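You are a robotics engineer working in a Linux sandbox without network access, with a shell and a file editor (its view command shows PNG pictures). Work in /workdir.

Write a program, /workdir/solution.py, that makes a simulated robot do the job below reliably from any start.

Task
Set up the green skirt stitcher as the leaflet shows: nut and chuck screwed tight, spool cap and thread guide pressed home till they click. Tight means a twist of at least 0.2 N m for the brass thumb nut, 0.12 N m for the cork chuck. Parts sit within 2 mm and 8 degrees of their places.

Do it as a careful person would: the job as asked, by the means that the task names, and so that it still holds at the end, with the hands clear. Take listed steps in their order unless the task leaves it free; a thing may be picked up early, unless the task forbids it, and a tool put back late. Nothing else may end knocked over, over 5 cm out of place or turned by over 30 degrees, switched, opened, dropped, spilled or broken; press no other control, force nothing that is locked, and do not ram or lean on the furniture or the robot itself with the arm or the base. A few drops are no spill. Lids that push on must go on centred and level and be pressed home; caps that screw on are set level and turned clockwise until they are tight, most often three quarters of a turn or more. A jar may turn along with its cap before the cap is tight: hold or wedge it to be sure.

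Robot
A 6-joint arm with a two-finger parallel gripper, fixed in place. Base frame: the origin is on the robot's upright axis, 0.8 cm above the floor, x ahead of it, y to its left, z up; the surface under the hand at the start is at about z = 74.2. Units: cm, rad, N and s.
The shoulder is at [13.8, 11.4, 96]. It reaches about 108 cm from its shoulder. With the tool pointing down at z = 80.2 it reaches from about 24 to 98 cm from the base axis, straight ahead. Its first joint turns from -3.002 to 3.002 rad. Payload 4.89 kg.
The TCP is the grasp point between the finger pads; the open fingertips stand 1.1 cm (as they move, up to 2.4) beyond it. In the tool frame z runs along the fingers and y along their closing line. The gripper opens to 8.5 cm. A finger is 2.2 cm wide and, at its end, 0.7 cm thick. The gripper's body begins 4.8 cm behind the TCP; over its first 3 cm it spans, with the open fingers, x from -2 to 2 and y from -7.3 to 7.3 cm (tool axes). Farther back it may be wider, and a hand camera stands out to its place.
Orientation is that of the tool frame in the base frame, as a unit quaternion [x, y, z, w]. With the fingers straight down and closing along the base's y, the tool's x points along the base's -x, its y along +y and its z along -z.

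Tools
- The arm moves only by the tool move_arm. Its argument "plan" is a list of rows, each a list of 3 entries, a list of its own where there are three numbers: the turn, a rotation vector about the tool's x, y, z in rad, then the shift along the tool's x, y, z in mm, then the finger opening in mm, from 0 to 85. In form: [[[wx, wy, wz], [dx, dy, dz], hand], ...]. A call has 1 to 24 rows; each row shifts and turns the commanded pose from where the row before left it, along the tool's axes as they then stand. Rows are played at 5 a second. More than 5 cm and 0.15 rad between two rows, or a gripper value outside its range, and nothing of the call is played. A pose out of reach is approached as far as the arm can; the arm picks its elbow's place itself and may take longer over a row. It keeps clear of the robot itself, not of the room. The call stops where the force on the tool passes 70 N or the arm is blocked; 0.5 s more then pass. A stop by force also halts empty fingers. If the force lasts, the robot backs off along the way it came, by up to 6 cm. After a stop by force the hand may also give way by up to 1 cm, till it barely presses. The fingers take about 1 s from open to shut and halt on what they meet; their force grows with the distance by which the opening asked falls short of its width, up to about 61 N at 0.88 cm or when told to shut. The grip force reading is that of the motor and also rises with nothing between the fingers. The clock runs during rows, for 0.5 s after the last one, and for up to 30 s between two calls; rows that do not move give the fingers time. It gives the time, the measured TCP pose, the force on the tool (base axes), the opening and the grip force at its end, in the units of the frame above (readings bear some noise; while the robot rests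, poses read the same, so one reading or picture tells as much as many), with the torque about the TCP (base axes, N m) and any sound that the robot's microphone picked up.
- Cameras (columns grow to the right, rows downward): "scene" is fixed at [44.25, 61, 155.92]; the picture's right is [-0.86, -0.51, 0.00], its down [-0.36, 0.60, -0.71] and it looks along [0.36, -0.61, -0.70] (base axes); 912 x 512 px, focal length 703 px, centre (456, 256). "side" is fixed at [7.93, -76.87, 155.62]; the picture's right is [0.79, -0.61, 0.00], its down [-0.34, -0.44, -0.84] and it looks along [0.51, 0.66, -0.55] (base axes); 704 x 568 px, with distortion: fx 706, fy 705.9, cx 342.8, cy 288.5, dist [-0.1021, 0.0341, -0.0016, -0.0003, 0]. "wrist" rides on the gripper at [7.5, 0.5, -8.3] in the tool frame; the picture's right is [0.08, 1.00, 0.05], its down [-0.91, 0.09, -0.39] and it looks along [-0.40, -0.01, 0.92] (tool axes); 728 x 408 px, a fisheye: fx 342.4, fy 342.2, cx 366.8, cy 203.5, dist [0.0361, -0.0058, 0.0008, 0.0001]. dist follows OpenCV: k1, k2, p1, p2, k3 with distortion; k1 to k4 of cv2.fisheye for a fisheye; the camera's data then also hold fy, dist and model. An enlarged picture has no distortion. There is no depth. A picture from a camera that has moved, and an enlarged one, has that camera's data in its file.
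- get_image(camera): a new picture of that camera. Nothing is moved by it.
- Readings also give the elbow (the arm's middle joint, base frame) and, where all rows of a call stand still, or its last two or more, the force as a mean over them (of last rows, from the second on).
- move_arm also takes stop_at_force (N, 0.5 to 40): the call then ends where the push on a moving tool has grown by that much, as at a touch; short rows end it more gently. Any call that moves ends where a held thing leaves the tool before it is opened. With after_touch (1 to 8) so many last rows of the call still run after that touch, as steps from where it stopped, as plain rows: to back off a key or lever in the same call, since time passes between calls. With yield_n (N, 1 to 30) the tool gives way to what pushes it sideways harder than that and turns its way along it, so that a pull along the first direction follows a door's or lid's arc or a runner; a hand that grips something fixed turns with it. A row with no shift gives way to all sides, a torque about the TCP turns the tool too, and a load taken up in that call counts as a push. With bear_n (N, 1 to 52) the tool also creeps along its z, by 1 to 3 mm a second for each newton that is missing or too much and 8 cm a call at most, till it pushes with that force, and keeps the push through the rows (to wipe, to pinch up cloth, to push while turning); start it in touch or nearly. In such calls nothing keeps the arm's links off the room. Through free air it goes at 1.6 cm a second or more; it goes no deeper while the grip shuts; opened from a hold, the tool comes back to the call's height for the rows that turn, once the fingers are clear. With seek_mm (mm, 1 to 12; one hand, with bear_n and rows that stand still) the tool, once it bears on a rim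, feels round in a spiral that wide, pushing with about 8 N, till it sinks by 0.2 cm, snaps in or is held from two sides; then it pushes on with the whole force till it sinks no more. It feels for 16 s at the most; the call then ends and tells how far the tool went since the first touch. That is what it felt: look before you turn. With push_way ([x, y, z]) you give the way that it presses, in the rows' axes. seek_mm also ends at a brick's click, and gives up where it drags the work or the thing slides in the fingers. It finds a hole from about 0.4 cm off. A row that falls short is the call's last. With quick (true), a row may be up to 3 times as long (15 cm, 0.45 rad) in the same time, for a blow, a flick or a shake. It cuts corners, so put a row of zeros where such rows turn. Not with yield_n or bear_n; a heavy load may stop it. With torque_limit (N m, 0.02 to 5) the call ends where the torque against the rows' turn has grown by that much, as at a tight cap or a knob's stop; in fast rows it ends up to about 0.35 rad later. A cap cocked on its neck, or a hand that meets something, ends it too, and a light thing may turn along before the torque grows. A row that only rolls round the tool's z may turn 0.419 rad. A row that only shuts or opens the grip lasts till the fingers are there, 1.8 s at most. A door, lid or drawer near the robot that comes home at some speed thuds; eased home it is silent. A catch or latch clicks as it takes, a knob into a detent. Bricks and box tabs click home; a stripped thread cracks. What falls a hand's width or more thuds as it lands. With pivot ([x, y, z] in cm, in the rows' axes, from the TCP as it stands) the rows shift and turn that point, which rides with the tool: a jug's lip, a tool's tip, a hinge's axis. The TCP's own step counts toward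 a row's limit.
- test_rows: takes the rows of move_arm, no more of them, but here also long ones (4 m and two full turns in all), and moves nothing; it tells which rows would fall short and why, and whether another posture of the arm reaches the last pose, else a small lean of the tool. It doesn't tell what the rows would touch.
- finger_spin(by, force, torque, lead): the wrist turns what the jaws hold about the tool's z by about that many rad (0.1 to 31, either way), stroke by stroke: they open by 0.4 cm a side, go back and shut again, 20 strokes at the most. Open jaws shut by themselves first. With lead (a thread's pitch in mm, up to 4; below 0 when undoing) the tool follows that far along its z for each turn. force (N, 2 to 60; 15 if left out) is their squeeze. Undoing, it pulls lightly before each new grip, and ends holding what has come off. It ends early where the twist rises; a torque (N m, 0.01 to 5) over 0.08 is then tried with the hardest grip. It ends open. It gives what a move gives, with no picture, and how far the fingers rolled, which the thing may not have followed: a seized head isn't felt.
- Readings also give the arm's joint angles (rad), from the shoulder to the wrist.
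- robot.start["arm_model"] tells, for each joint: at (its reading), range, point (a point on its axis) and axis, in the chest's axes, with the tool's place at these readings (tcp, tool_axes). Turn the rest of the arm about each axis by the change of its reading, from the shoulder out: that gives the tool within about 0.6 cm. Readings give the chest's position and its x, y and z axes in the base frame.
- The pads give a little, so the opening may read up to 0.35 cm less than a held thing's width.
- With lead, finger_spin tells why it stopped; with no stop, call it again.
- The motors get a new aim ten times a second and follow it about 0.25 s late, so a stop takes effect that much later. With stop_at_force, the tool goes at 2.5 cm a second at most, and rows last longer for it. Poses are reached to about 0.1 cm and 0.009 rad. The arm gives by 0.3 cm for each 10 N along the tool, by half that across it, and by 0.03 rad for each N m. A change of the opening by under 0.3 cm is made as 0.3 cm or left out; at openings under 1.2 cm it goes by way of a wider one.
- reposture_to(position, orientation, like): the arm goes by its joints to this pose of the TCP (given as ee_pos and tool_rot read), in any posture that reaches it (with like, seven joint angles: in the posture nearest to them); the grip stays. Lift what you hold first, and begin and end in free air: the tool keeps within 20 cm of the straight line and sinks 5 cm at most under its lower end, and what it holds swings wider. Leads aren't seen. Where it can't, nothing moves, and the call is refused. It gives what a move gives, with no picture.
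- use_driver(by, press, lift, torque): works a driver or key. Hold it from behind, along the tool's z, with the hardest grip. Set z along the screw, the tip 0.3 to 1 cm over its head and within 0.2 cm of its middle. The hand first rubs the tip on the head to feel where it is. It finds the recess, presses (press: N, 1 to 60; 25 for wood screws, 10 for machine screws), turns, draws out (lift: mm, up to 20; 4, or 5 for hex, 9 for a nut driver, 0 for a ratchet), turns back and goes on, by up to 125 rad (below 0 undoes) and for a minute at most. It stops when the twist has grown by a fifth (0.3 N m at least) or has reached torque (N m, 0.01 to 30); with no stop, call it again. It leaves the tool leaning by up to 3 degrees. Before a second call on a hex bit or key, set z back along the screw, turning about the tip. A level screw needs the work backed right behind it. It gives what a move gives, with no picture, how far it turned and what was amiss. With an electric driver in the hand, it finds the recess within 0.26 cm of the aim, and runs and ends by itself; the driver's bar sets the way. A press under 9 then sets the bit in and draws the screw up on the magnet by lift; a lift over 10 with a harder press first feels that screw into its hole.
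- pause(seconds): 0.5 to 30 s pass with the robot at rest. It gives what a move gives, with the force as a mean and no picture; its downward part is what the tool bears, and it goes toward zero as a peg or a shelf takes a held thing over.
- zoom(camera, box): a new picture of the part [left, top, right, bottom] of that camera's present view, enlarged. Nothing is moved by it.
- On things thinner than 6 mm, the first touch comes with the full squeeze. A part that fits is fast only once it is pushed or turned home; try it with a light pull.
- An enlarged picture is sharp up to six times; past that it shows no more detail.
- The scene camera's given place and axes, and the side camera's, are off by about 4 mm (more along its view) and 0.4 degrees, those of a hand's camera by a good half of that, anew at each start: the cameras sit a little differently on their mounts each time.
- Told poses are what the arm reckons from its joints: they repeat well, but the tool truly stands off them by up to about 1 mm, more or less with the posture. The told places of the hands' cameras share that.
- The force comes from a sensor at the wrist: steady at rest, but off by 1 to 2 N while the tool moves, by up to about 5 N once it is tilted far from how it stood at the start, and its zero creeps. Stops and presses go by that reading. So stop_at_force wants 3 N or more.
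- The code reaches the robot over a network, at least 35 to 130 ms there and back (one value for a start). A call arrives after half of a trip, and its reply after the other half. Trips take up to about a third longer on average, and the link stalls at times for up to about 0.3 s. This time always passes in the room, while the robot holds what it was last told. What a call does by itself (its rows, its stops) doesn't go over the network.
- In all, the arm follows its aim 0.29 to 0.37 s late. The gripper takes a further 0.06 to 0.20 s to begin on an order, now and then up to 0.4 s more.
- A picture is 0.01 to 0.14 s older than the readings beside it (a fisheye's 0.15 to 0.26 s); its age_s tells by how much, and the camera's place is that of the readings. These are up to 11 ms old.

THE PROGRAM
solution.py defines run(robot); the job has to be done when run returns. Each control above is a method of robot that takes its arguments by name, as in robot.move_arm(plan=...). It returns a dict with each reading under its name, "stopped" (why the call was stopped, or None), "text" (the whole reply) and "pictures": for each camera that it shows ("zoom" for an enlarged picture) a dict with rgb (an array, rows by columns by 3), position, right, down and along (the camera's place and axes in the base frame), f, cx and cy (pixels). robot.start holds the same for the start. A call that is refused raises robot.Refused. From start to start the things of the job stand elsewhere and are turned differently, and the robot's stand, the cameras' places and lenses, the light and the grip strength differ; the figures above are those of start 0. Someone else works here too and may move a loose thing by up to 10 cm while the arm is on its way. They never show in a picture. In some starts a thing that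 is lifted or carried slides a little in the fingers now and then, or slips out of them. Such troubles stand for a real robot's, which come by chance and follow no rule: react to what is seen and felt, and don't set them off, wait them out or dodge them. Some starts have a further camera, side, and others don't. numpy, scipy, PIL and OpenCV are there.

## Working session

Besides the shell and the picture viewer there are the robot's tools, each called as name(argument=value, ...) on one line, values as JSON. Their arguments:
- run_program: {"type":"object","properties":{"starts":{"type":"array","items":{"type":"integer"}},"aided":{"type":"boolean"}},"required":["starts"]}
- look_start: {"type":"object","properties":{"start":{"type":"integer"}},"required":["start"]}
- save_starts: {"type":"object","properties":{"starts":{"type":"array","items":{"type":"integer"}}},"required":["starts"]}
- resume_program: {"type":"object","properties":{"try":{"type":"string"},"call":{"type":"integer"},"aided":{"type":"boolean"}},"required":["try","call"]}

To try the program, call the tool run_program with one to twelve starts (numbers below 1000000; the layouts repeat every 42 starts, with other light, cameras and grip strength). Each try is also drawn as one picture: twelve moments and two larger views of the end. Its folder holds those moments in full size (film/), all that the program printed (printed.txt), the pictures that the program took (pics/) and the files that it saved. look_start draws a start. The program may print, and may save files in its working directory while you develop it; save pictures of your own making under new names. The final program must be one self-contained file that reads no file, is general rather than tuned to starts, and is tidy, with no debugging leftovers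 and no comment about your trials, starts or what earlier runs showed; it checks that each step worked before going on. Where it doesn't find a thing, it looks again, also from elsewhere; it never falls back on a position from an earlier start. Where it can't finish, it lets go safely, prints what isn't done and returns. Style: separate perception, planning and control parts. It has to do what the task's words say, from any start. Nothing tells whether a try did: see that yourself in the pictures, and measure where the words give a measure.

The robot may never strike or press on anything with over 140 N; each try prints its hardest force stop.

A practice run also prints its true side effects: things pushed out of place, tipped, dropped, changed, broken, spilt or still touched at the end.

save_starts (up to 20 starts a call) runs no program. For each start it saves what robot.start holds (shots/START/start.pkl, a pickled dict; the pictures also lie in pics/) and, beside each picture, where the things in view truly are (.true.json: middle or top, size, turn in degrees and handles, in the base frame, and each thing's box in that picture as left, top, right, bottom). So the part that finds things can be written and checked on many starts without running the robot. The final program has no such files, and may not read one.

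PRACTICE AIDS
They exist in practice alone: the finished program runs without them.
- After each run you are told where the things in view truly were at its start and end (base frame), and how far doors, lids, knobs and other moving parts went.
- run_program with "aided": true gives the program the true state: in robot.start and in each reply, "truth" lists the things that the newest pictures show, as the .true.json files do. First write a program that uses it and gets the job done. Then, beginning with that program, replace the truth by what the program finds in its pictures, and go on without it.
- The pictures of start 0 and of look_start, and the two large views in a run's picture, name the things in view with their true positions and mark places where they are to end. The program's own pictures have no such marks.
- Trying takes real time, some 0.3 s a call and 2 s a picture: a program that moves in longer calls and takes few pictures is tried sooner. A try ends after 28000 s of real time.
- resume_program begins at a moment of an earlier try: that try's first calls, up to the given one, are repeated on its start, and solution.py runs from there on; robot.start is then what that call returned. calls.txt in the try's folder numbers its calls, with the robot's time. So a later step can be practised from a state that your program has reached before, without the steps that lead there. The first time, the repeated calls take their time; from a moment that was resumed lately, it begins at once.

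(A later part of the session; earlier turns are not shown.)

run_program(starts=[1,2,3,4,6,7,9,10], aided=true)

```text
start 1: the program ran to its end; ended at 1091 s after 544 calls; force stops 0; side effects: none; picture: runs/017_start1/film.png
truly, at the start (base frame, cm): spool seat middle [66.5, 21.6, 76.2], turned -144.0 degrees; thread spool middle [68.8, 39.6, 78.4], turned 174.0 degrees; brass pillar middle [95.0, 18.6, 77.1], turned -45.0 degrees; tension disc middle [72.3, -1.2, 77.6], turned 90.0 degrees; tension disc middle [73.5, -7.3, 77.6], turned -78.0 degrees; tension buffer middle [57.8, 5.5, 76.3], turned -74.0 degrees; bronze ring middle [81.3, 45.9, 76.1], turned -123.0 degrees; hand wheel middle [94.0, 45.1, 77.1], turned -129.0 degrees; spool cap middle [84.5, 56.3, 76.4], turned 143.0 degrees; brass thumb nut middle [61.7, 14.5, 76.4], turned -137.0 degrees; thread guide middle [91.9, 10.1, 76.5], turned -68.0 degrees; cork chuck middle [96.3, 23.5, 77.0], turned -117.0 degrees
truly, at the end (base frame, cm): spool seat middle [82.2, 34.0, 77.7], turned -132.0 degrees; thread spool middle [82.1, 33.9, 80.9], turned 174.0 degrees; brass pillar middle [81.6, 27.4, 78.7], turned -34.0 degrees; tension disc middle [81.5, 27.4, 80.7], turned -170.0 degrees; tension disc middle [81.6, 27.4, 80.3], turned -64.0 degrees; tension buffer middle [81.5, 27.4, 81.5], turned -53.0 degrees; bronze ring middle [80.4, 14.7, 77.6], turned -130.0 degrees; hand wheel middle [80.3, 14.7, 79.5], turned -145.0 degrees; spool cap middle [82.2, 33.9, 84.3], turned 131.0 degrees; brass thumb nut middle [81.6, 27.4, 82.8], turned 43.0 degrees; thread guide middle [82.7, 21.7, 80.3], turned -165.0 degrees; cork chuck middle [80.3, 14.7, 82.3], turned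 119.0 degrees; parts board middle [80.0, -2.9, 76.9], turned -79.0 degrees; leaflet middle [114.6, 22.9, 88.9], turned -96.0 degrees
spool seat: it is no longer in its place
The stitcher is set up.

start 2: the program ran to its end; ended at 1228 s after 536 calls; force stops 0; side effects: none; picture: runs/017_start2/film.png
truly, at the start (base frame, cm): spool seat middle [73.9, 51.7, 75.1], turned 142.0 degrees; thread spool middle [87.3, 52.5, 77.6], turned 3.0 degrees; brass pillar middle [86.0, -5.6, 76.2], turned -77.0 degrees; tension disc middle [66.9, 6.6, 76.8], turned -87.0 degrees; tension disc middle [68.7, 0.0, 76.8], turned 109.0 degrees; tension buffer middle [56.8, 17.6, 75.2], turned -113.0 degrees; bronze ring middle [89.3, 30.4, 75.0], turned -34.0 degrees; hand wheel middle [88.5, 63.5, 76.2], turned -84.0 degrees; spool cap middle [63.1, 34.8, 75.4], turned -73.0 degrees; brass thumb nut middle [85.0, 36.7, 75.4], turned -147.0 degrees; thread guide middle [83.9, 22.6, 75.4], turned 153.0 degrees; cork chuck middle [55.8, 31.2, 76.1], turned 94.0 degrees
truly, at the end (base frame, cm): spool seat middle [75.5, 42.9, 76.9], turned 129.0 degrees; thread spool middle [75.5, 42.9, 80.4], turned 6.0 degrees; brass pillar middle [75.4, 35.6, 77.9], turned -42.0 degrees; tension disc middle [75.4, 35.5, 79.8], turned -60.0 degrees; tension disc middle [75.4, 35.5, 80.2], turned 154.0 degrees; tension buffer middle [75.4, 35.5, 81.0], turned -110.0 degrees; bronze ring middle [75.3, 21.3, 76.8], turned -35.0 degrees; hand wheel middle [75.3, 21.3, 78.8], turned -131.0 degrees; spool cap middle [75.5, 42.9, 84.2], turned -73.0 degrees; brass thumb nut middle [75.4, 35.5, 82.5], turned 96.0 degrees; thread guide middle [77.2, 29.3, 79.7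], turned -149.0 degrees; cork chuck middle [75.3, 21.3, 81.9], turned 21.0 degrees; parts board middle [75.6, 5.4, 75.9], turned -75.0 degrees; leaflet middle [107.6, 32.4, 86.9], turned -88.0 degrees
spool seat: it is no longer in its place
The stitcher is set up.

start 3: the program ran to its end; ended at 1075 s after 512 calls; force stops 0; side effects: none; picture: runs/017_start3/film.png
truly, at the start (base frame, cm): spool seat middle [8.4, 74.1, 75.9], turned -4.0 degrees; thread spool middle [25.4, 52.0, 78.2], turned 88.0 degrees; brass pillar middle [64.3, 73.4, 76.9], turned 136.0 degrees; tension disc middle [64.1, 47.2, 77.4], turned -173.0 degrees; tension disc middle [70.6, 45.7, 77.4], turned -31.0 degrees; tension buffer middle [48.1, 72.2, 76.0], turned -89.0 degrees; bronze ring middle [34.9, 71.9, 75.8], turned 117.0 degrees; hand wheel middle [24.3, 68.7, 76.9], turned -117.0 degrees; spool cap middle [36.6, 34.7, 76.1], turned 121.0 degrees; brass thumb nut middle [43.3, 46.4, 76.1], turned 40.0 degrees; thread guide middle [44.3, 66.0, 76.2], turned 51.0 degrees; cork chuck middle [36.6, 65.2, 76.8], turned -145.0 degrees; yellow disc middle [76.6, 28.7, 77.3], turned 157.0 degrees
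truly, at the end (base frame, cm): spool seat middle [32.3, 57.2, 77.5], turned -32.0 degrees; thread spool middle [32.4, 57.2, 80.9], turned 92.0 degrees; brass pillar middle [39.4, 56.4, 78.6], turned 146.0 degrees; tension disc middle [39.4, 56.5, 80.7], turned 143.0 degrees; tension disc middle [39.3, 56.4, 80.3], turned -8.0 degrees; tension buffer middle [39.3, 56.4, 81.5], turned -54.0 degrees; bronze ring middle [52.8, 55.0, 77.4], turned 94.0 degrees; hand wheel middle [52.9, 55.0, 79.4], turned -147.0 degrees; spool cap middle [32.4, 57.2, 84.5], turned 143.0 degrees; brass thumb nut middle [39.3, 56.5, 82.9], turned -136.0 degrees; thread guide middle [45.5, 57.6, 80.2], turned -136.0 degrees; cork chuck middle [52.9, 55.0, 82.4], turned -78.0 degrees; parts board middle [69.1, 54.0, 76.7], turned -13.0 degrees; leaflet middle [41.4, 88.7, 88.8], turned -5.0 degrees
thread guide: it is no longer in its place
The stitcher is set up.

start 4: the program ran to its end; ended at 1023 s after 528 calls; force stops 0; side effects: none; picture: runs/017_start4/film.png
truly, at the start (base frame, cm): spool seat middle [80.0, 51.8, 74.5], turned -107.0 degrees; thread spool middle [88.2, 40.5, 76.6], turned -87.0 degrees; brass pillar middle [93.3, 5.9, 75.4], turned 117.0 degrees; tension disc middle [74.2, -3.2, 75.9], turned 75.0 degrees; tension disc middle [73.7, -9.1, 75.9], turned -107.0 degrees; tension buffer middle [79.9, -5.3, 75.3], turned 62.0 degrees; bronze ring middle [72.9, 14.3, 74.4], turned 38.0 degrees; hand wheel middle [81.4, 43.3, 75.4], turned -22.0 degrees; spool cap middle [96.1, 38.0, 74.7], turned -34.0 degrees; brass thumb nut middle [93.1, 12.1, 74.7], turned 165.0 degrees; thread guide middle [93.3, 0.5, 74.8], turned -43.0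 degrees; cork chuck middle [95.2, 43.1, 75.3], turned 68.0 degrees; yellow disc middle [57.5, -10.1, 75.9], turned 58.0 degrees; steel washer middle [63.4, -13.8, 75.9], turned 58.0 degrees; rubber foot middle [51.0, -28.9, 75.3], turned 53.0 degrees; feather holder middle [57.5, -32.0, 75.3], turned -49.0 degrees
truly, at the end (base frame, cm): spool seat middle [84.9, 32.4, 76.0], turned -79.0 degrees; thread spool middle [84.9, 32.4, 79.0], turned -120.0 degrees; brass pillar middle [84.4, 26.1, 76.9], turned 126.0 degrees; tension disc middle [84.4, 26.1, 78.5], turned 104.0 degrees; tension disc middle [84.4, 26.1, 78.9], turned -94.0 degrees; tension buffer middle [84.4, 26.1, 79.6], turned 97.0 degrees; bronze ring middle [83.5, 13.9, 75.9], turned 40.0 degrees; hand wheel middle [83.5, 13.8, 77.7], turned -39.0 degrees; spool cap middle [84.9, 32.4, 82.3], turned -17.0 degrees; brass thumb nut middle [84.4, 26.1, 80.8], turned 91.0 degrees; thread guide middle [85.6, 20.6, 78.4], turned 164.0 degrees; cork chuck middle [83.5, 13.9, 80.4], turned 91.0 degrees; leaflet middle [116.0, 19.5, 88.3], turned -93.0 degrees; parts board middle [80.8, -6.7, 75.2], turned -95.0 degrees
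The stitcher is set up.

start 6: the program ran to its end; ended at 1093 s after 542 calls; force stops 0; side effects: none; picture: runs/017_start6/film.png
truly, at the start (base frame, cm): spool seat middle [45.9, 37.3, 74.5], turned -4.0 degrees; thread spool middle [75.3, 41.6, 76.6], turned -39.0 degrees; brass pillar middle [69.2, 34.1, 75.4], turned -19.0 degrees; tension disc middle [51.6, 15.8, 75.9], turned -70.0 degrees; tension disc middle [52.6, 9.9, 75.9], turned 92.0 degrees; tension buffer middle [65.2, 3.8, 74.6], turned 176.0 degrees; bronze ring middle [53.9, 65.0, 74.4], turned 119.0 degrees; hand wheel middle [69.6, 56.3, 75.4], turned 164.0 degrees; spool cap middle [73.9, 75.2, 74.7], turned 172.0 degrees; brass thumb nut middle [76.9, 6.6, 74.7], turned -95.0 degrees; thread guide middle [81.3, 22.1, 74.7], turned -65.0 degrees; cork chuck middle [44.7, 57.5, 75.3], turned -163.0 degrees; yellow disc middle [46.4, -5.2, 76.1], turned 93.0 degrees; steel washer middle [54.1, -4.8, 76.0], turned 93.0 degrees; peg board middle [54.7, -4.8, 75.3], turned -87.0 degrees; red disc middle [61.8, -4.5, 76.1], turned 93.0 degrees
truly, at the end (base frame, cm): spool seat middle [59.7, 47.8, 76.0], turned 4.0 degrees; thread spool middle [59.7, 47.9, 79.0], turned -24.0 degrees; brass pillar middle [60.8, 41.7, 76.9], turned 13.0 degrees; tension disc middle [60.8, 41.7, 78.5], turned -51.0 degrees; tension disc middle [60.8, 41.7, 78.8], turned 131.0 degrees; tension buffer middle [60.8, 41.6, 79.6], turned -176.0 degrees; bronze ring middle [63.1, 29.6, 75.9], turned 74.0 degrees; hand wheel middle [63.0, 29.6, 77.6], turned 151.0 degrees; spool cap middle [73.9, 75.2, 74.7], turned 172.0 degrees; brass thumb nut middle [60.8, 41.6, 80.8],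 turned -179.0 degrees; thread guide middle [63.4, 36.6, 78.4], turned 0.0 degrees; cork chuck middle [63.1, 29.6, 80.3], turned 163.0 degrees; parts board middle [59.0, 14.0, 75.2], turned -80.0 degrees; leaflet middle [92.7, 46.2, 87.3], turned -78.0 degrees; orange wheel middle [49.6, 73.8, 75.8], turned -71.0 degrees
Stopped: the brass thumb nut could not be brought home.
Not done: brass thumb nut, spool cap.

start 7: the program ran to its end; ended at 1086 s after 548 calls; force stops 0; side effects: none; picture: runs/017_start7/film.png
truly, at the start (base frame, cm): spool seat middle [81.2, 61.7, 75.9], turned 52.0 degrees; thread spool middle [62.3, 42.0, 78.1], turned -100.0 degrees; brass pillar middle [70.0, 21.9, 76.9], turned 107.0 degrees; tension disc middle [72.7, 14.3, 77.4], turned 106.0 degrees; tension disc middle [74.6, 8.4, 77.4], turned -58.0 degrees; tension buffer middle [83.9, 12.3, 76.8], turned -137.0 degrees; bronze ring middle [85.0, 43.3, 75.8], turned -97.0 degrees; hand wheel middle [72.4, 69.9, 76.9], turned 119.0 degrees; spool cap middle [51.8, 44.8, 76.2], turned 50.0 degrees; brass thumb nut middle [90.5, 26.5, 76.2], turned 68.0 degrees; thread guide middle [67.9, 30.8, 76.2], turned 0.0 degrees; cork chuck middle [64.4, 61.8, 76.8], turned 169.0 degrees; yellow disc middle [67.1, -2.9, 77.3], turned 105.0 degrees; steel washer middle [73.7, -1.1, 77.3], turned 105.0 degrees; rubber foot middle [57.3, -13.4, 76.7], turned 130.0 degrees; peg board middle [74.3, -1.0, 76.6], turned -75.0 degrees
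truly, at the end (base frame, cm): spool seat middle [74.1, 47.8, 77.5], turned 20.0 degrees; thread spool middle [74.1, 47.8, 80.7], turned -102.0 degrees; brass pillar middle [75.4, 41.3, 78.5], turned 127.0 degrees; tension disc middle [75.4, 41.3, 80.1], turned 121.0 degrees; tension disc middle [75.4, 41.3, 80.5], turned -29.0 degrees; tension buffer middle [75.4, 41.3, 81.3], turned -118.0 degrees; bronze ring middle [78.0, 28.7, 77.4], turned -104.0 degrees; hand wheel middle [78.0, 28.7, 79.3], turned 92.0 degrees; spool cap middle [51.8, 44.8, 76.2], turned 50.0 degrees; brass thumb nut middle [75.4, 41.3, 82.6], turned -173.0 degrees; thread guide middle [78.2, 36.1, 80.1], turned -75.0 degrees; cork chuck middle [78.0, 28.6, 82.1], turned 132.0 degrees; parts board middle [80.6, 13.6, 76.7], turned -72.0 degrees; leaflet middle [105.6, 49.3, 87.8], turned -76.0 degrees; red disc middle [80.3, 0.7, 77.3], turned 105.0 degrees; steel washer middle [73.7, -1.1, 77.3], turned 105.0 degrees
Stopped: the brass thumb nut could not be brought home.
Not done: brass thumb nut, spool cap.

start 9: the program ran to its end; ended at 1007 s after 494 calls; force stops 0; side effects: none; picture: runs/017_start9/film.png
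truly, at the start (base frame, cm): spool seat middle [34.5, 46.2, 75.9], turned -162.0 degrees; thread spool middle [68.3, 46.5, 78.3], turned 118.0 degrees; brass pillar middle [42.8, 28.2, 77.0], turned 140.0 degrees; tension disc middle [56.7, 21.9, 77.5], turned -76.0 degrees; tension disc middle [58.0, 15.2, 77.5], turned 90.0 degrees; tension buffer middle [77.8, 43.7, 76.0], turned 164.0 degrees; bronze ring middle [32.5, 54.7, 75.8], turned -153.0 degrees; hand wheel middle [63.2, 70.3, 77.0], turned 139.0 degrees; spool cap middle [77.0, 51.2, 76.2], turned -75.0 degrees; brass thumb nut middle [48.2, 27.1, 76.2], turned 57.0 degrees; thread guide middle [76.8, 11.5, 76.2], turned 118.0 degrees; cork chuck middle [64.9, 56.8, 76.8], turned -66.0 degrees; orange wheel middle [40.1, 83.8, 77.2], turned -21.0 degrees
truly, at the end (base frame, cm): spool seat middle [56.4, 54.6, 77.6], turned -160.0 degrees; thread spool middle [56.4, 54.5, 81.1], turned 134.0 degrees; brass pillar middle [58.0, 47.5, 78.7], turned 155.0 degrees; tension disc middle [58.1, 47.5, 80.9], turned -83.0 degrees; tension disc middle [58.0, 47.5, 80.5], turned 91.0 degrees; tension buffer middle [58.1, 47.6, 81.8], turned 157.0 degrees; bronze ring middle [61.4, 33.9, 77.5], turned 170.0 degrees; hand wheel middle [61.3, 33.9, 79.5], turned 115.0 degrees; spool cap middle [56.4, 54.5, 84.8], turned -99.0 degrees; brass thumb nut middle [58.1, 47.5, 83.2], turned 119.0 degrees; thread guide middle [61.2, 41.9, 80.4], turned -46.0 degrees; cork chuck middle [61.3, 33.9, 82.6], turned 84.0 degrees; parts board middle [65.2, 19.9, 76.7], turned -79.0 degrees; leaflet middle [92.8, 47.3, 88.0], turned -75.0 degrees
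The stitcher is set up.

start 10: the program ran to its end; ended at 34 s after 16 calls; force stops 0; side effects: none; picture: runs/017_start10/film.png
truly, at the start (base frame, cm): spool seat middle [66.3, 31.6, 75.3], turned -129.0 degrees; thread spool middle [54.6, 66.2, 77.4], turned -65.0 degrees; brass pillar middle [88.3, 23.7, 76.3], turned -167.0 degrees; tension disc middle [64.6, 8.8, 76.7], turned -58.0 degrees; tension disc middle [66.2, 3.0, 76.7], turned 98.0 degrees; tension buffer middle [71.7, 10.7, 76.2], turned 129.0 degrees; bronze ring middle [88.1, 29.4, 75.2], turned -33.0 degrees; hand wheel middle [50.9, 52.9, 76.3], turned -12.0 degrees; spool cap middle [91.2, 34.4, 75.6], turned 75.0 degrees; brass thumb nut middle [70.7, 3.8, 76.3], turned -101.0 degrees; thread guide middle [81.5, 17.2, 75.6], turned 65.0 degrees; cork chuck middle [71.7, 64.3, 76.1], turned 1.0 degrees; parts board middle [72.2, 7.8, 76.0], turned -74.0 degrees; yellow disc middle [64.2, -7.6, 76.7], turned 74.0 degrees
truly, at the end (base frame, cm): spool seat middle [66.3, 31.6, 75.3], turned -129.0 degrees; thread spool middle [54.6, 66.2, 77.4], turned -65.0 degrees; brass pillar middle [88.3, 23.7, 76.3], turned -167.0 degrees; tension disc middle [64.6, 8.8, 76.7], turned -58.0 degrees; tension disc middle [66.2, 3.0, 76.7], turned 98.0 degrees; tension buffer middle [71.7, 10.7, 76.2], turned 129.0 degrees; bronze ring middle [88.1, 29.4, 75.2], turned -33.0 degrees; hand wheel middle [50.9, 52.9, 76.3], turned -12.0 degrees; spool cap middle [91.2, 34.4, 75.6], turned 75.0 degrees; brass thumb nut middle [70.7, 3.8, 76.3], turned -101.0 degrees; thread guide middle [81.5, 17.2, 75.6], turned 65.0 degrees; cork chuck middle [71.7, 64.3, 76.1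], turned 1.0 degrees; parts board middle [72.2, 7.8, 76.0], turned -74.0 degrees; leaflet middle [107.0, 38.4, 88.7], turned -82.0 degrees
Stopped: the stitcher's plate is not where it seemed to be.
Not done: bronze ring, brass pillar, spool seat, hand wheel, tension disc, thread spool, tension disc, thread
```

```bash
cd /workdir && ls && wc -l src/* && export OMP_NUM_THREADS=1 && python dev/dig.py 17 | head -300
```

```text
dev
mk.sh
pics
runs
shots
solution.py
src
start0
survey.py
v
  290 src/a_model.py
  464 src/b_perception.py
  329 src/c_planning.py
  149 src/d_control.py
  310 src/e_job.py
 1542 total
## 017_start1
   373s seat: loc0.70 G(lean0.0 w4.25) again:NONE@48 [419s @48 spool seat: it is no longer in its place] free loc0.64 G(lean0.0 w4.25) again0.65 T(c0.21 lean0.0) hand0.75 post0.63 loc0.63
   675s guide: loc0.69 G(lean0.0 w1.74) again0.69 free loc0.65 G(lean0.6 w1.74) again0.68 T(c1.31 lean0.9) hand0.65 post0.70 loc0.70 <snap  stopped in row 11: the force on the tool changed by as F[-1.   1.9  0.3]> post0.75
   763s buffer: loc0.71 G(lean0.0 w1.74) again0.67 T(c0.09 lean0.0) hand0.35@94 post0.65 loc0.65
   1101s cap: loc0.78 G(lean0.4 w2.70) again0.67 T(c0.33 lean0.4) hand0.69 post0.64 loc0.64 <snap F[-2.  -0.3 42.6]> post0.73
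    [1154s @116 The stitcher is set up.]
   mins {'loc': 0.53, 'again': 0.54, 'hand': 0.35, 'post': 0.53}
## 017_start10
    [20s @2 Stopped: the stitcher's plate is not where it seemed to be.]
    [21s @2 Not done: bronze ring, brass pillar, spool seat, hand wheel, tension disc, thread spool, tension dis]
   mins {}
## 017_start2
   616s seat: loc0.77 G(lean0.2 w4.73) again:NONE@48 [636s @48 spool seat: it is no longer in its place] free loc0.78 G(lean0.2 w4.73) again0.78 T(c0.39 lean0.2) hand0.77 post0.67 loc0.67
   888s guide: loc0.67 G(lean0.0 w6.24) again0.68 free loc0.65 G(lean0.8 w1.94) again0.71 T(c0.90 lean0.7) hand0.67 post0.65 loc0.65 <snap  stopped in row 11: the force on the tool changed by as F[ 0.2 -0.1  1. ]> post0.77
   977s buffer: loc0.77 G(lean0.0 w1.94) again0.78 T(c0.11 lean0.0) hand0.33@94 post0.66 loc0.66
   1341s cap: loc0.86 G(lean0.0 w3.01) again0.72 T(c0.08 lean0.0) hand0.75 post0.84 loc0.84 <snap F[-2.4 -2.  21.5]> post0.73
    [1386s @116 The stitcher is set up.]
   mins {'loc': 0.59, 'again': 0.58, 'hand': 0.33, 'post': 0.59}
## 017_start3
   633s guide: loc0.66 G(lean0.6 w1.44) again:NONE@78 [655s @78 thread guide: it is no longer in its place] free loc0.76(ERR -0.   -0.01  0.19 85/86 @81) G(lean0.8 w1.44) again0.61 T(c0.84 lean0.7) hand0.70 post0.77 loc0.77 <snap  stopped in row 11: the force on the tool changed by as F[ 0.4 -0.6  0.5]> post0.77
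   720s buffer: loc0.73 G(lean0.0 w1.86) again0.72 T(c0.12 lean0.0) hand0.34@90 SEEK <stopped in row 4: it sank and bears again, or is held from t F[ 0.1 -0.7  2.1]> post0.66 loc0.66
   1087s cap: loc0.78 G(lean0.0 w2.89) again0.76 T(c0.08 lean0.0) hand0.69 post0.77 loc0.77 <snap F[-0.8 -2.4 39.5]> post0.74
    [1140s @112 The stitcher is set up.]
   mins {'loc': 0.54, 'again': 0.61, 'hand': 0.34, 'post': 0.54}
## 017_start4
   666s guide: loc0.66 G(lean1.0 w1.67) again0.64 T(c0.55 lean0.6) hand0.65 post0.75 loc0.75 <snap F[-3.5  1.1 37.7]> post0.75
   1096s cap: loc0.79 G(lean0.4 w2.60) again0.76 T(c0.32 lean0.4) hand0.70 post0.72 loc0.72 <snap F[-0.5  1.8 27.1]> post0.70
    [1148s @114 The stitcher is set up.]
   mins {'loc': 0.58, 'again': 0.61, 'hand': 0.37, 'post': 0.58}
## 017_start6
   634s guide: loc0.65 G(lean0.8 w1.67) again0.62 T(c0.88 lean0.7) hand0.68 post0.59 loc0.59 <snap F[-4.4 -2.5 13.9]> post0.75
   860s nut: loc0.68 G(lean0.0 w2.47) again0.65 T(c0.08 lean0.0) hand0.69 post0.64 loc0.64 spin18.6 spin18.6 spin2.11 twistFAIL spin0.0  twistFAIL spin0.0  twistFAIL [1285s @100 Stopped: the brass thumb nut could not be brought home.]
    [1287s @100 Not done: brass thumb nut, spool cap.]
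   mins {'loc': 0.56, 'again': 0.54, 'hand': 0.41, 'post': 0.56}
## 017_start7
   542s spool: loc0.74 G(lean0.0 w3.70) again0.70 T(c0.08 lean0.0) hand0.56(ERR  0.03 -0.04 -0.2  1/0 @67) post0.65 loc0.65
   623s guide: loc0.62 G(lean0.8 w1.75) again0.63 T(c0.88 lean0.7) hand0.78 post0.69 loc0.69 <snap F[-3.7 -2.  28.9]> post0.78
   684s buffer: loc0.76(ERR  0.02  0.01 -0.24 0/0 @84) G(lean0.0 w1.75) again0.67 T(c0.08 lean0.0) hand0.39 post0.69 loc0.69
   722s chuck: loc0.63(ERR  0.03  0.   -0.2  0/0 @90) G(lean0.0 w3.51) again0.56 T(c0.08 lean0.0) hand0.56 post0.61 loc0.61 spin18.1 spin0.69 post0.62
   858s nut: loc0.66 G(lean0.0 w2.59) again0.65 T(c0.08 lean0.0) hand0.69 post0.66 loc0.66 spin18.5 spin18.5 spin4.57 twistFAIL spin0.01 twistFAIL spin0.01 twistFAIL [1281s @100 Stopped: the brass thumb nut could not be brought home.]
    [1283s @100 Not done: brass thumb nut, spool cap.]
   mins {'loc': 0.55, 'again': 0.56, 'hand': 0.39, 'post': 0.55}
## 017_start9
   601s guide: loc0.69 G(lean0.8 w1.91) again0.68 T(c0.88 lean0.7) hand0.70 post0.67 loc0.67 <snap F[-1.5 -1.5 14. ]> post0.80
   1010s cap: loc0.81 G(lean0.0 w2.97) again0.77 T(c0.08 lean0.0) hand0.75 post0.86 loc0.86 <snap F[-1.1 -1.6 20.8]> post0.74
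    [1058s @108 The stitcher is set up.]
   mins {'loc': 0.59, 'again': 0.58, 'hand': 0.44, 'post': 0.59}
```

```bash
cd /workdir && cat src/a_model.py src/e_job.py
```

```text
"""Sets up the skirt stitcher: twelve parts go onto four posts in the leaflet's order.

The file has five parts: the model of the kit, perception, planning, control and the job.
Lengths are in cm, angles in rad and forces in N, in the robot's base frame unless noted.
"""
from contextlib import suppress
from dataclasses import dataclass, replace
from functools import cached_property
from itertools import product

import cv2
import numpy as np
from scipy.optimize import least_squares
from scipy.spatial import cKDTree
from scipy.spatial.transform import Rotation

# ======================================================================================
# Model: geometry helpers and the shapes of the kit
# ======================================================================================

UP = np.array([0.0, 0.0, 1.0])


class Setback(Exception):
    """A step did not work out; the job may try it again."""


def first(items):
    return items[0]


def unit(v):
    v = np.asarray(v, float)
    return v / np.maximum(np.linalg.norm(v, axis=-1, keepdims=True), 1e-12)


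def level(angle):
    """The level unit vector with this bearing."""
    return np.array([np.cos(angle), np.sin(angle), 0.0])


def bearing(v):
    return np.arctan2(v[1], v[0])


def span(v):
    """The level length of a vector, or of each in an array."""
    return np.hypot(v[..., 0], v[..., 1])


def angle_between(a, b):
    return np.arctan2(np.linalg.norm(np.cross(a, b)), np.dot(a, b))


def turn(vector):
    return Rotation.from_rotvec(vector).as_matrix()


def turn_vector(matrix):
    return Rotation.from_matrix(matrix).as_rotvec()


def swing(a, b):
    """The shortest rotation that takes direction a to direction b."""
    about = np.cross(a, b)
    if np.linalg.norm(about) < 1e-9:
        about = np.cross(a, np.eye(3)[np.argmin(np.abs(a))])
    return turn(unit(about) * angle_between(a, b))


@dataclass(frozen=True, eq=False)
class Pose:
    """A frame: its origin p, and its axes as the columns of R."""
    p: np.ndarray
    R: np.ndarray

    @property
    def axis(self):
        return self.R[:, 2]

    def __matmul__(self, other):
        return Pose(self.p + self.R @ other.p, self.R @ other.R)

    def inverse(self):
        return Pose(-self.p @ self.R, self.R.T)

    def outward(self, points):
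        return np.asarray(points, float) @ self.R.T + self.p

    def inward(self, points):
        return (np.asarray(points, float) - self.p) @ self.R

    def shifted(self, shift):
        return Pose(self.p + shift, self.R)


class Shape:
    """A solid of revolution about its middle, from an outline of (radius, height) corners."""
    CELL = 0.01

    def __init__(self, outline, scale=1.0):
        corners = np.array(outline, float) * scale
        self.radius, self.height = corners.max(0)
        self.outline = corners - [0.0, self.height / 2]
        self.extent = np.hypot(self.radius, self.height / 2)
        grid = np.zeros((int(self.height / self.CELL) + 6, int(self.radius / self.CELL) + 4), np.uint8)
        cv2.fillPoly(grid, [np.round(corners / self.CELL + [0, 2]).astype(np.int32)], 1)
        self.section = cv2.erode(grid, np.ones((3, 3))) > 0
        profile, _ = join([segment(a, b, 0.25) for a, b in zip(self.outline, np.roll(self.outline, -1, 0))])
        self.skin, _ = join([circle(r, z, int(2 * np.pi * r / 0.25) + 1) for r, z in profile if r > 0])

    def contains(self, points):
        rows, columns = self.section.shape
        r = np.minimum(span(points) / self.CELL + 0.5, columns - 1)
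        z = np.clip((points[..., 2] + self.height / 2) / self.CELL + 2.5, 0, rows - 1)
        return self.section[z.astype(int), r.astype(int)]

    def drop(self, axis):
        """How far the lowest point lies under the middle when the solid has this axis."""
        return np.max(self.outline[:, 0] * span(axis) - self.outline[:, 1] * axis[2])

    def rims(self, spacing):
        """Points and tangents on the circles that the outline's sharp corners sweep."""
        sides = unit(self.outline - np.roll(self.outline, 1, 0))
        sharp = self.outline[np.sum(sides * np.roll(sides, -1, 0), 1) < 0.75]
        return join([circle(r, z, int(np.clip(2 * np.pi * r / spacing, 12, 64))) for r, z in sharp if r > 0])

    def shows(self, points, eye):
        """Which of these points on the surface can be seen from the eye."""
        steps = np.r_[0.02, 0.04, np.arange(0.07, 2 * self.extent, 0.1)]
        return ~self.contains(points[:, None] + steps[:, None] * unit(eye - points)[:, None]).any(1)

    def contour(self, eye, spacing=0.12):
        """Points and tangents of the rims and silhouette lines that show from the eye."""
        curves = [self.rims(spacing)]
        for (r, z), (dr, dz) in zip(self.outline, np.roll(self.outline, -1, 0) - self.outline):
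            if dz < spacing:
                continue
            facing = (r + dr / dz * (eye[2] - z)) / max(span(eye), 1e-6)
            for side in (-1, 1) if abs(facing) < 1 else ():
                out = level(bearing(eye) + side * np.arccos(facing))
                curves.append(segment(out * r + UP * z, out * (r + dr) + UP * (z + dz), spacing))
        points, tangents = join(curves)
        seen = self.shows(points, eye)
        return points[seen], tangents[seen]


def circle(radius, height, count):
    a = np.arange(count) * 2 * np.pi / count
    points = np.column_stack([radius * np.cos(a), radius * np.sin(a), np.full(count, height)])
    return points, np.column_stack([-np.sin(a), np.cos(a), np.zeros(count)])


def segment(a, b, spacing):
    count = int(np.ceil(np.linalg.norm(b - a) / spacing))
    share = (np.arange(count)[:, None] + 0.5) / count
    return a + share * (b - a), np.tile(unit(b - a), (count, 1))


def join(pairs):
    return tuple(np.concatenate(side) for side in zip(*pairs))


def tube(outer, inner, height, bevel, lead=0.08):
    return ((inner + lead, 0), (outer - bevel, 0), (outer, bevel), (outer, height - bevel),
            (outer - bevel, height), (inner + lead, height), (inner, height - lead), (inner, lead))


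# The stitcher at its nominal size. The origin is the middle of the plate's top, x runs from
# the spool pin to the wheel spindle, and the name label lies on the side of negative y.
PLATE_HALF = np.array([15.0, 6.25])
PLATE_THICKNESS = 1.6
LABEL = np.array([[-9.0, -5.3, 0.03], [3.0, -5.3, 0.03], [3.0, -3.9, 0.03], [-9.0, -3.9, 0.03]])
BOLT, BOLT_RADIUS = np.array([13.9, 5.1, 0.1]), 0.57
BARE_PLATE = np.array([4.0, -2.5, 0.0])
POSTS = {
    "pin": ((-10.8, 0.5), ((0, 0), (0.4, 0), (0.4, 7.25), (0.28, 7.4), (0, 7.4))),
    "stud": ((-4.0, 0.5), ((0, 0), (0.3, 0), (0.3, 4.63), (0.3, 6.05), (0.2, 6.2), (0, 6.2))),
    "socket": ((1.8, 2.2), ((0.435, 0), (1.0, 0), (1.0, 1.55), (0.95, 1.6), (0.53, 1.6), (0.435, 1.5))),
    "spindle": ((9.2, 0.5), ((0, 0), (0.6, 0), (0.6, 3.7), (0.4, 3.85), (0.4, 4.68), (0.3, 4.85), (0, 4.85))),
}

# Colours as the lowest and highest (hue in degrees, saturation, value), with the label as white.
BLACK = (-90, 0.0, 0.0), (270, 0.3, 0.52)
STEEL = (-90, 0.0, 0.38), (270, 0.24, 9.0)
RED = (-18, 0.42, 0.3), (12, 1.0, 9.0)
PINK = (-75, 0.1, 0.5), (12, 0.42, 9.0)
BLUE = (200, 0.35, 0.2), (245, 1.0, 9.0)
YELLOW = (33, 0.56, 0.45), (64, 1.0, 9.0)
BRASS = (28, 0.58, 0.12), (64, 1.0, 9.0)
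BRONZE = (6, 0.46, 0.2), (32, 1.0, 9.0)
ORANGE = (8, 0.52, 0.25), (42, 1.0, 9.0)


@dataclass(frozen=True)
class Kind:
    """A kind of part at its nominal size.

    The pads hold it at one of the (radius, height) `grips`, best at the first. Between the heights
    `plain` it is grey or white instead of `colour`. It usually rests at one of the `tilts` from upright,
    and at least the share `least_match` of its edges shows in a picture.
    """
    name: str
    colour: tuple
    grips: tuple
    outline: tuple
    reversible: bool = False
    plain: tuple = (-1.0, -1.0)
    tilts: tuple = (0.0,)
    least_match: float = 0.45


RING = Kind("bronze ring", BRONZE, ((1.5, 0.4),), tube(1.5, 0.64, 0.8, 0.05), reversible=True)
PILLAR = Kind("brass pillar", BRASS, ((0.8, 2.0),), tube(0.8, 0.333, 3.0, 0.05), reversible=True)
SEAT = Kind("spool seat", BLACK, ((2.2, 0.5),), tube(2.2, 0.44, 1.0, 0.05), reversible=True)
DISC = Kind("tension disc", STEEL, ((1.4, 0.2),), tube(1.4, 0.333, 0.4, 0.1, 0.06), reversible=True)
BUFFER = Kind("tension buffer", YELLOW, ((0.9, 0.6),), tube(0.9, 0.333, 1.2, 0.15), reversible=True)
SPOOL = Kind("thread spool", RED, ((1.9, 4.9),), (
    (0.52, 0), (1.9, 0), (1.9, 0.35), (1.7, 0.35), (1.7, 5.15), (1.9, 5.15), (1.9, 5.5), (0.52, 5.5),
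    (0.44, 5.42), (0.44, 0.08)), reversible=True, plain=(0.36, 5.14))
WHEEL = Kind("hand wheel", BLACK, ((1.39, 2.7),), (
    (0.71, 0), (3.97, 0), (3.97, 0.8), (1.39, 0.8), (1.39, 2.95), (1.34, 3.0), (0.71, 3.0), (0.63, 2.92),
    (0.63, 0.08)))
GUIDE = Kind("thread guide", PINK, ((0.9, 4.9), (0.7, 2.5)), (
    (0, 0), (0.3, 0), (0.4, 0.1), (0.4, 1.4), (0.7, 1.4), (0.7, 4.2), (0.9, 4.2), (0.9, 4.5), (0.65, 4.86),
    (0.65, 4.94), (0.9, 5.3), (0.9, 5.56), (0.87, 5.63), (0.7, 5.8), (0, 5.8)),
    plain=(-1.0, 4.19), tilts=(1.33, 1.52, 1.7), least_match=0.33)
CHUCK = Kind("cork chuck", ORANGE, ((1.8, 1.9),), (
    (0.51, 0), (1.75, 0), (1.8, 0.05), (1.8, 2.65), (1.75, 2.7), (1.38, 2.7), (1.38, 1.23), (0.435, 1.23),
    (0.435, 0.08)))
NUT = Kind("brass thumb nut", BRASS, ((1.33, 1.45),), (
    (0.41, 0), (0.77, 0), (0.77, 0.55), (1.33, 0.55), (1.33, 1.45), (1.28, 1.5), (0.41, 1.5), (0.33, 1.42),
    (0.33, 0.08)))
CAP = Kind("spool cap", BLUE, ((1.4, 1.3),), (
    (0.51, 0), (1.35, 0), (1.4, 0.05), (1.4, 1.3), (1.2, 1.5), (0, 1.5), (0, 0.95), (0.43, 0.95), (0.43, 0.08)))
KINDS = (RING, PILLAR, SEAT, WHEEL, DISC, SPOOL, GUIDE, BUFFER, CHUCK, NUT, CAP)


@dataclass(frozen=True)
class Step:
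    """A part's place: its post and the height of its foot. It may click home or need a twist (N m)."""
    kind: Kind
    post: str
    seat: float
    clicks: bool = False
    twist: float = 0.0


STEPS = (
    Step(RING, "spindle", 0.0), Step(PILLAR, "stud", 0.0), Step(SEAT, "pin", 0.0),
    Step(WHEEL, "spindle", 0.8), Step(DISC, "stud", 3.0), Step(SPOOL, "pin", 1.0),
    Step(DISC, "stud", 3.4),
    Step(GUIDE, "socket", 0.2, clicks=True), Step(BUFFER, "stud", 3.8),
    Step(CHUCK, "spindle", 3.8, twist=0.12), Step(NUT, "stud", 5.0, twist=0.2), Step(CAP, "pin", 6.5, clicks=True),
)


@dataclass(frozen=True, eq=False)
class Part:
    """A part somewhere: its pose has z along its axis; `match` is the share of its edges that were seen."""
    kind: Kind
    shape: Shape
    pose: Pose
    match: float = 0.0

    @property
    def foot(self):
        return self.pose.p - self.pose.axis * self.shape.height / 2

    @property
    def lowest(self):
        return self.pose.p[2] - self.shape.drop(self.pose.axis)

    @property
    def tilt(self):
        return angle_between(self.pose.axis, UP)

    @property
    def skin(self):
        return self.pose.outward(self.shape.skin)

    def moved(self, frame):
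        return replace(self, pose=frame @ self.pose)

    def pointed(self, axis):
        """The part turned about its middle to have this axis."""
        return replace(self, pose=Pose(self.pose.p, swing(self.pose.axis, axis) @ self.pose.R))

    def resting_on(self, height):
        return replace(self, pose=self.pose.shifted(UP * (height - self.lowest)))


# ======================================================================================
# The job
# ======================================================================================

class Calibration:
    """Finds the stitcher and measures it, and with it the hand camera's mount."""
    ROUGH_TABLE = 74.2

    def __init__(self, arm, kinematics):
        self.arm, self.kinematics = arm, kinematics

    def hold_over(self, point, spin=0.0):
        pose = Pose(point, tool_axes(self.kinematics.heading(point) + spin))
        self.arm.follow(self.kinematics.path(self.arm.joints, pose))

    def sightings(self, height):
        """Rough poses of the plate: from the pictures at the start, then from a look round."""
        pictures = self.arm.robot.start["pictures"]
        for name in sorted(set(pictures) - {"wrist"}):
            yield find_plate(View(pictures[name]), height)
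        for side in (0.0, 0.6, -0.6):
            target = self.kinematics.root * [1, 1, 0] + 62 * level(side) + UP * height
            self.hold_over(target + UP * 38)
            yield find_plate(self.arm.look_at(target, 32), height)

    def overview(self, plate):
        """The stitcher as three views of its label give it, and these views; None if it isn't there."""
        rim = [np.r_[(PLATE_HALF + 2) * (along, across), 0] for along in (-1, 1) for across in (-1, 1)]
        views, labels = [], []
        for spin in (0.0, 1.6, -1.6, -0.8, 0.8, 2.4):
            self.hold_over(plate.p + UP * 22, spin)
            view = self.arm.look(plate.outward(rim))
            plate = plate if views else find_plate(view, plate.p[2]) or plate
            found = find_label(view, plate)
            if found is not None:
                views.append(view)
                labels.append(found[1])
            if len(views) == 3:
                stitcher, matches = Stitcher.from_labels(views, labels, found[0]).refined(views, (8, 5, 3, 2))
                return (stitcher, views) if matches.mean() > 0.35 else None
        return None

    def touch_plate(self, stitcher):
        """The plate's height as the fingertips feel it."""
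        arm = self.arm
        arm.opening = 2.0
        spin = stitcher.values[3] + np.pi / 2 - self.kinematics.heading(stitcher.pose.p)
        self.hold_over(stitcher.point(BARE_PLATE) + UP * 13, np.arctan(np.tan(spin)))
        arm.slide(-UP * 8.5)
        left = arm.lower(3.6)
        height = arm.pose.p[2] - tip_reach(arm.width)
        arm.slide(UP * 11)
        arm.opening = WIDE_OPEN
        if left < 0.1:
            raise Setback("the stitcher's plate is not where it seemed to be")
        return height

    def measure(self):
        """The stitcher, and the colour of white in the hand camera."""
        plates = filter(None, self.sightings(self.ROUGH_TABLE + PLATE_THICKNESS))
        stitcher, views = next(filter(None, map(self.overview, plates)), (None, None))
        if stitcher is None:
            raise Setback("the stitcher was not found")
        white, height = stitcher.white(views), self.touch_plate(stitcher)
        stitcher, _ = stitcher.refined(views, (3, 2), height)
        self.arm.mount = stitcher.mount
        for post, spin in (("pin", 0), ("stud", 2), ("stud", 0), ("stud", -2), ("socket", 0), ("spindle", 0)):
            self.hold_over(stitcher.on_post(post, 12), spin)
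            views.append(self.arm.look_at((stitcher.on_post(post, 0) + stitcher.post_top(post)) / 2, 6))
        stitcher, _ = stitcher.refined(views, (10, 6, 3, 2), height)
        self.arm.mount = stitcher.mount
        return stitcher, white


class Job:
    """Takes the leaflet's steps in their order, checking each and trying again after a setback."""
    AREAS = ((-34, -15), (-34, 13), (-11, 13), (-11, -15), (11, -15), (11, 13), (34, 13), (34, -15))
    SEARCHES = ((0.0, 0.08), (1.2, 0.02), (-1.2, 0.02))

    def __init__(self, robot):
        self.arm, self.kinematics = Arm(robot), Kinematics(robot.start)
        self.world = self.stitcher = self.white = self.grip = None
        self.tried, self.done = [], []

    def run(self):
        self.stitcher, self.white = Calibration(self.arm, self.kinematics).measure()
        self.world = World(self.stitcher)
        for place in self.areas():
            self.survey(place)
        for step in STEPS:
            self.take(step)

    def take(self, step):
        self.arm.clicked, self.tried = False, []
        self.insist(self.put_on_post, step, 12)
        self.world.mounted.append(self.stitcher.seated(step))
        if step.clicks:
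            self.insist(self.press_home, step, 3)
        if step.twist:
            self.insist(self.screw_tight, step, 3)
        self.done.append(step)

    def insist(self, action, step, attempts):
        """Repeats an action until it tells that it is done."""
        for _ in range(attempts):
            try:
                if action(step):
                    return
            except Setback as setback:
                print(f"{step.kind.name}: {setback}")
                self.free_hand()
        raise Setback(f"the {step.kind.name} could not be brought home")

    # ------------------------------------------------------------------------------ moving

    @property
    def held(self):
        return self.grip.part.moved(self.arm.pose)

    def planner(self):
        return Planner(self.kinematics, self.arm.camera, self.world)

    def go(self, goal, opening=None):
        """Goes to a tool pose over whatever is in the way, and gives the fingers this opening on the way."""
        opening = self.arm.opening if opening is None else opening
        up, across, down = self.planner().route(self.arm.joints, goal, opening, self.grip)
        self.arm.follow(up)
        self.arm.opening = opening
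        self.arm.follow(across)
        self.arm.follow(down, 2.5)

    def reach_down(self, tool):
        if self.arm.lower(self.arm.pose.p[2] - tool.p[2]) > 0.3:
            raise Setback("the fingers were blocked on their way down")

    def let_go(self):
        self.arm.set_opening(self.arm.width + Grip.SLACK)
        if self.grip:
            self.world.expect(self.held)
        self.grip = None
        with suppress(Setback):
            self.arm.slide(UP * 3.0)

    def free_hand(self):
        """Puts down whatever the fingers hold and gets them clear."""
        if self.grip and self.arm.holds(self.grip.width):
            with suppress(Setback):
                self.go(self.planner().setting_down(self.grip).hover)
        if self.grip and self.arm.holds(self.grip.width):
            self.arm.lower(self.held.lowest - self.stitcher.table + 0.3)
        self.let_go()

    def withdraw(self):
        self.free_hand()
        if self.world:
            self.go(self.planner().over(self.stitcher.pose.p + UP * 22, WIDE_OPEN), WIDE_OPEN)

    # ----------------------------------------------------------------------------- looking

    def areas(self):
        return [self.stitcher.pose.outward([*area, 0.0]) for area in self.AREAS]

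    def scan(self, place, distance, radius, side):
        target = np.r_[place[:2], self.stitcher.table + 1.0]
        poses = self.planner().vantage(target, distance, side)
        self.go(poses[0], WIDE_OPEN)
        views = [self.arm.look_at(target, radius)]
        for pose in poses[1:]:
            self.arm.follow([pose])
            views.append(self.arm.look_at(target, radius))
        scan = Scan(views, self.stitcher, self.white)
        self.world.note_edges(scan.points)
        return scan

    def survey(self, place, side=0.0, wanted=None):
        """Notes the parts round a place: those that lie as usual, and the wanted kind however it lies."""
        scan = self.scan(place, 45, 23, side)
        for kind in [wanted] if wanted else KINDS:
            for part in scan.find(kind, Scan.ANY_TILT if wanted else kind.tilts):
                self.world.note_part(part)

    def guesses(self, kind, side):
        """Parts that seem to be of this kind: as noted, then round the last known place, then anywhere."""
        last = (self.world.best(kind) or self.stitcher).pose.p
        places = sorted([last, *self.areas()], key=lambda place: span(place - last))
        offered = []
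        while places or self.world.best(kind):
            guess = self.world.best(kind)
            if guess is None:
                self.survey(places.pop(0), side, kind)
                continue
            self.world.forget(guess)
            if sum(span(guess.pose.p - place) < 1.0 for place in offered) < 2:
                offered.append(guess.pose.p)
                yield guess

    def locate(self, step):
        """The step's part, freshly seen from close by, and the views of it."""
        guess = self.world.best(step.kind)
        if guess and span(guess.pose.p - self.stitcher.post_top(step.post)) < 1.5:
            part, view = self.look_at_post(step)
            if part is not None:
                self.world.forget(guess)
                return part, [view]
        for side, margin in self.SEARCHES:
            for guess in self.guesses(step.kind, side):
                scan = self.scan(guess.pose.p, 26, 10, side)
                part = scan.find_again(guess, margin)
                if part is not None:
                    return part, scan.views
        raise Setback("it was not found")

    def look_at_post(self, step):
        home = self.stitcher.seated(step)
        view = self.arm.look_at(home.pose.p, home.shape.extent + 3)
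        return found_on_post(self.stitcher, step, [view]), view

    # ---------------------------------------------------------------------------- handling

    def put_on_post(self, step):
        """Tells if the part is on its post, as far down as it goes by itself; if not, takes it there."""
        part, views = self.locate(step)
        if self.stitcher.gap(part, step) < (1.0 if step.clicks or step.twist else 0.18):
            return True
        self.pick(part, views, step)
        for _ in range(4):
            placing = self.planner().placing(self.grip, step)
            if not placing.on_post:
                self.free_hand()
                return False
            if self.thread(placing, step):
                self.let_go()
                return False
        raise Setback("it did not go onto its post")

    def pick(self, part, views, step):
        arm = self.arm
        part = self.world.expect(part)
        tool, grip = self.planner().grasp(part, step, self.tried)
        self.tried.append(tool)
        self.go(tool.shifted(UP * Planner.clearing(part, tool)), grip.opening)
        seen = seen_again(part, views, arm.look_at(part.pose.p, part.shape.extent + 3))
        if seen is None:
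            raise Setback("it is no longer in its place")
        tool = tool.shifted(seen.pose.p - part.pose.p)
        arm.creep((tool.p - arm.pose.p) * [1, 1, 0] - UP * 0.6)
        self.reach_down(tool)
        arm.close_on(grip.width)
        self.world.forget(part)
        self.grip = replace(grip, part=grip.part.moved(arm.pose.inverse() @ tool))

    def thread(self, placing, step):
        """Sees how the part sits in the fingers, lines it up with its post and lowers it; tells if it went on."""
        arm, top, goal = self.arm, self.stitcher.post_top(step.post), self.grip.part.moved(placing.tool)
        self.go(placing.hover)
        held = seen_in_hand(self.held, arm.pose, arm.look_at(self.held.pose.p, goal.shape.extent + 3))
        self.grip = replace(self.grip, part=held.moved(arm.pose.inverse()))
        if held.tilt > 0.07 or held.lowest < top[2] + 0.45:
            return False
        arm.creep(top + UP * 0.3 - held.foot)
        arm.lower(self.held.lowest - goal.lowest)
        engaged = top[2] - 0.25
        if arm.holds(self.grip.width) and self.held.foot[2] > engaged:
            arm.seek()
        if not arm.holds(self.grip.width):
            raise Setback("it slipped from the fingers")
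        return self.held.foot[2] < engaged

    def press_home(self, step):
        """Presses on the part with closed fingertips; tells if it has clicked and sits in its place."""
        home = self.stitcher.seated(step)
        self.go(self.planner().over(home.foot + UP * (home.shape.height + 2.0), 0.0), 0.0)
        self.arm.lower(2.3)
        self.arm.press()
        self.arm.slide(UP * 3.0)
        return self.arm.clicked and self.is_home(step)

    def screw_tight(self, step):
        """Spins the part down and twists it; tells if it has taken the twist and sits in its place."""
        arm, home = self.arm, self.stitcher.seated(step)
        radius, height = np.array(step.kind.grips[0]) * self.stitcher.scale
        tool = self.planner().over(home.foot + UP * (height + 0.4 - Planner.HALF_PAD), 2 * radius)
        self.go(tool.shifted(UP * 3.0), 2 * radius + Grip.SLACK)
        self.reach_down(tool)
        for _ in range(4):
            stopped = arm.spin(step.twist + 0.06)
            arm.follow(self.kinematics.path(arm.joints, tool))
            if stopped:
                break
        tight = arm.twist(2 * radius, step.twist + 0.17)
        self.let_go()
        return tight and self.is_home(step)

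    def is_home(self, step):
        part, _ = self.look_at_post(step)
        return part is not None and self.stitcher.gap(part, step) < 0.18


def run(robot):
    job = Job(robot)
    try:
        job.run()
    except Setback as setback:
        print(f"Stopped: {setback}.")
    with suppress(Setback):
        job.withdraw()
    left = [step.kind.name for step in STEPS if step not in job.done]
    print(f"Not done: {', '.join(left)}." if left else "The stitcher is set up.")
```

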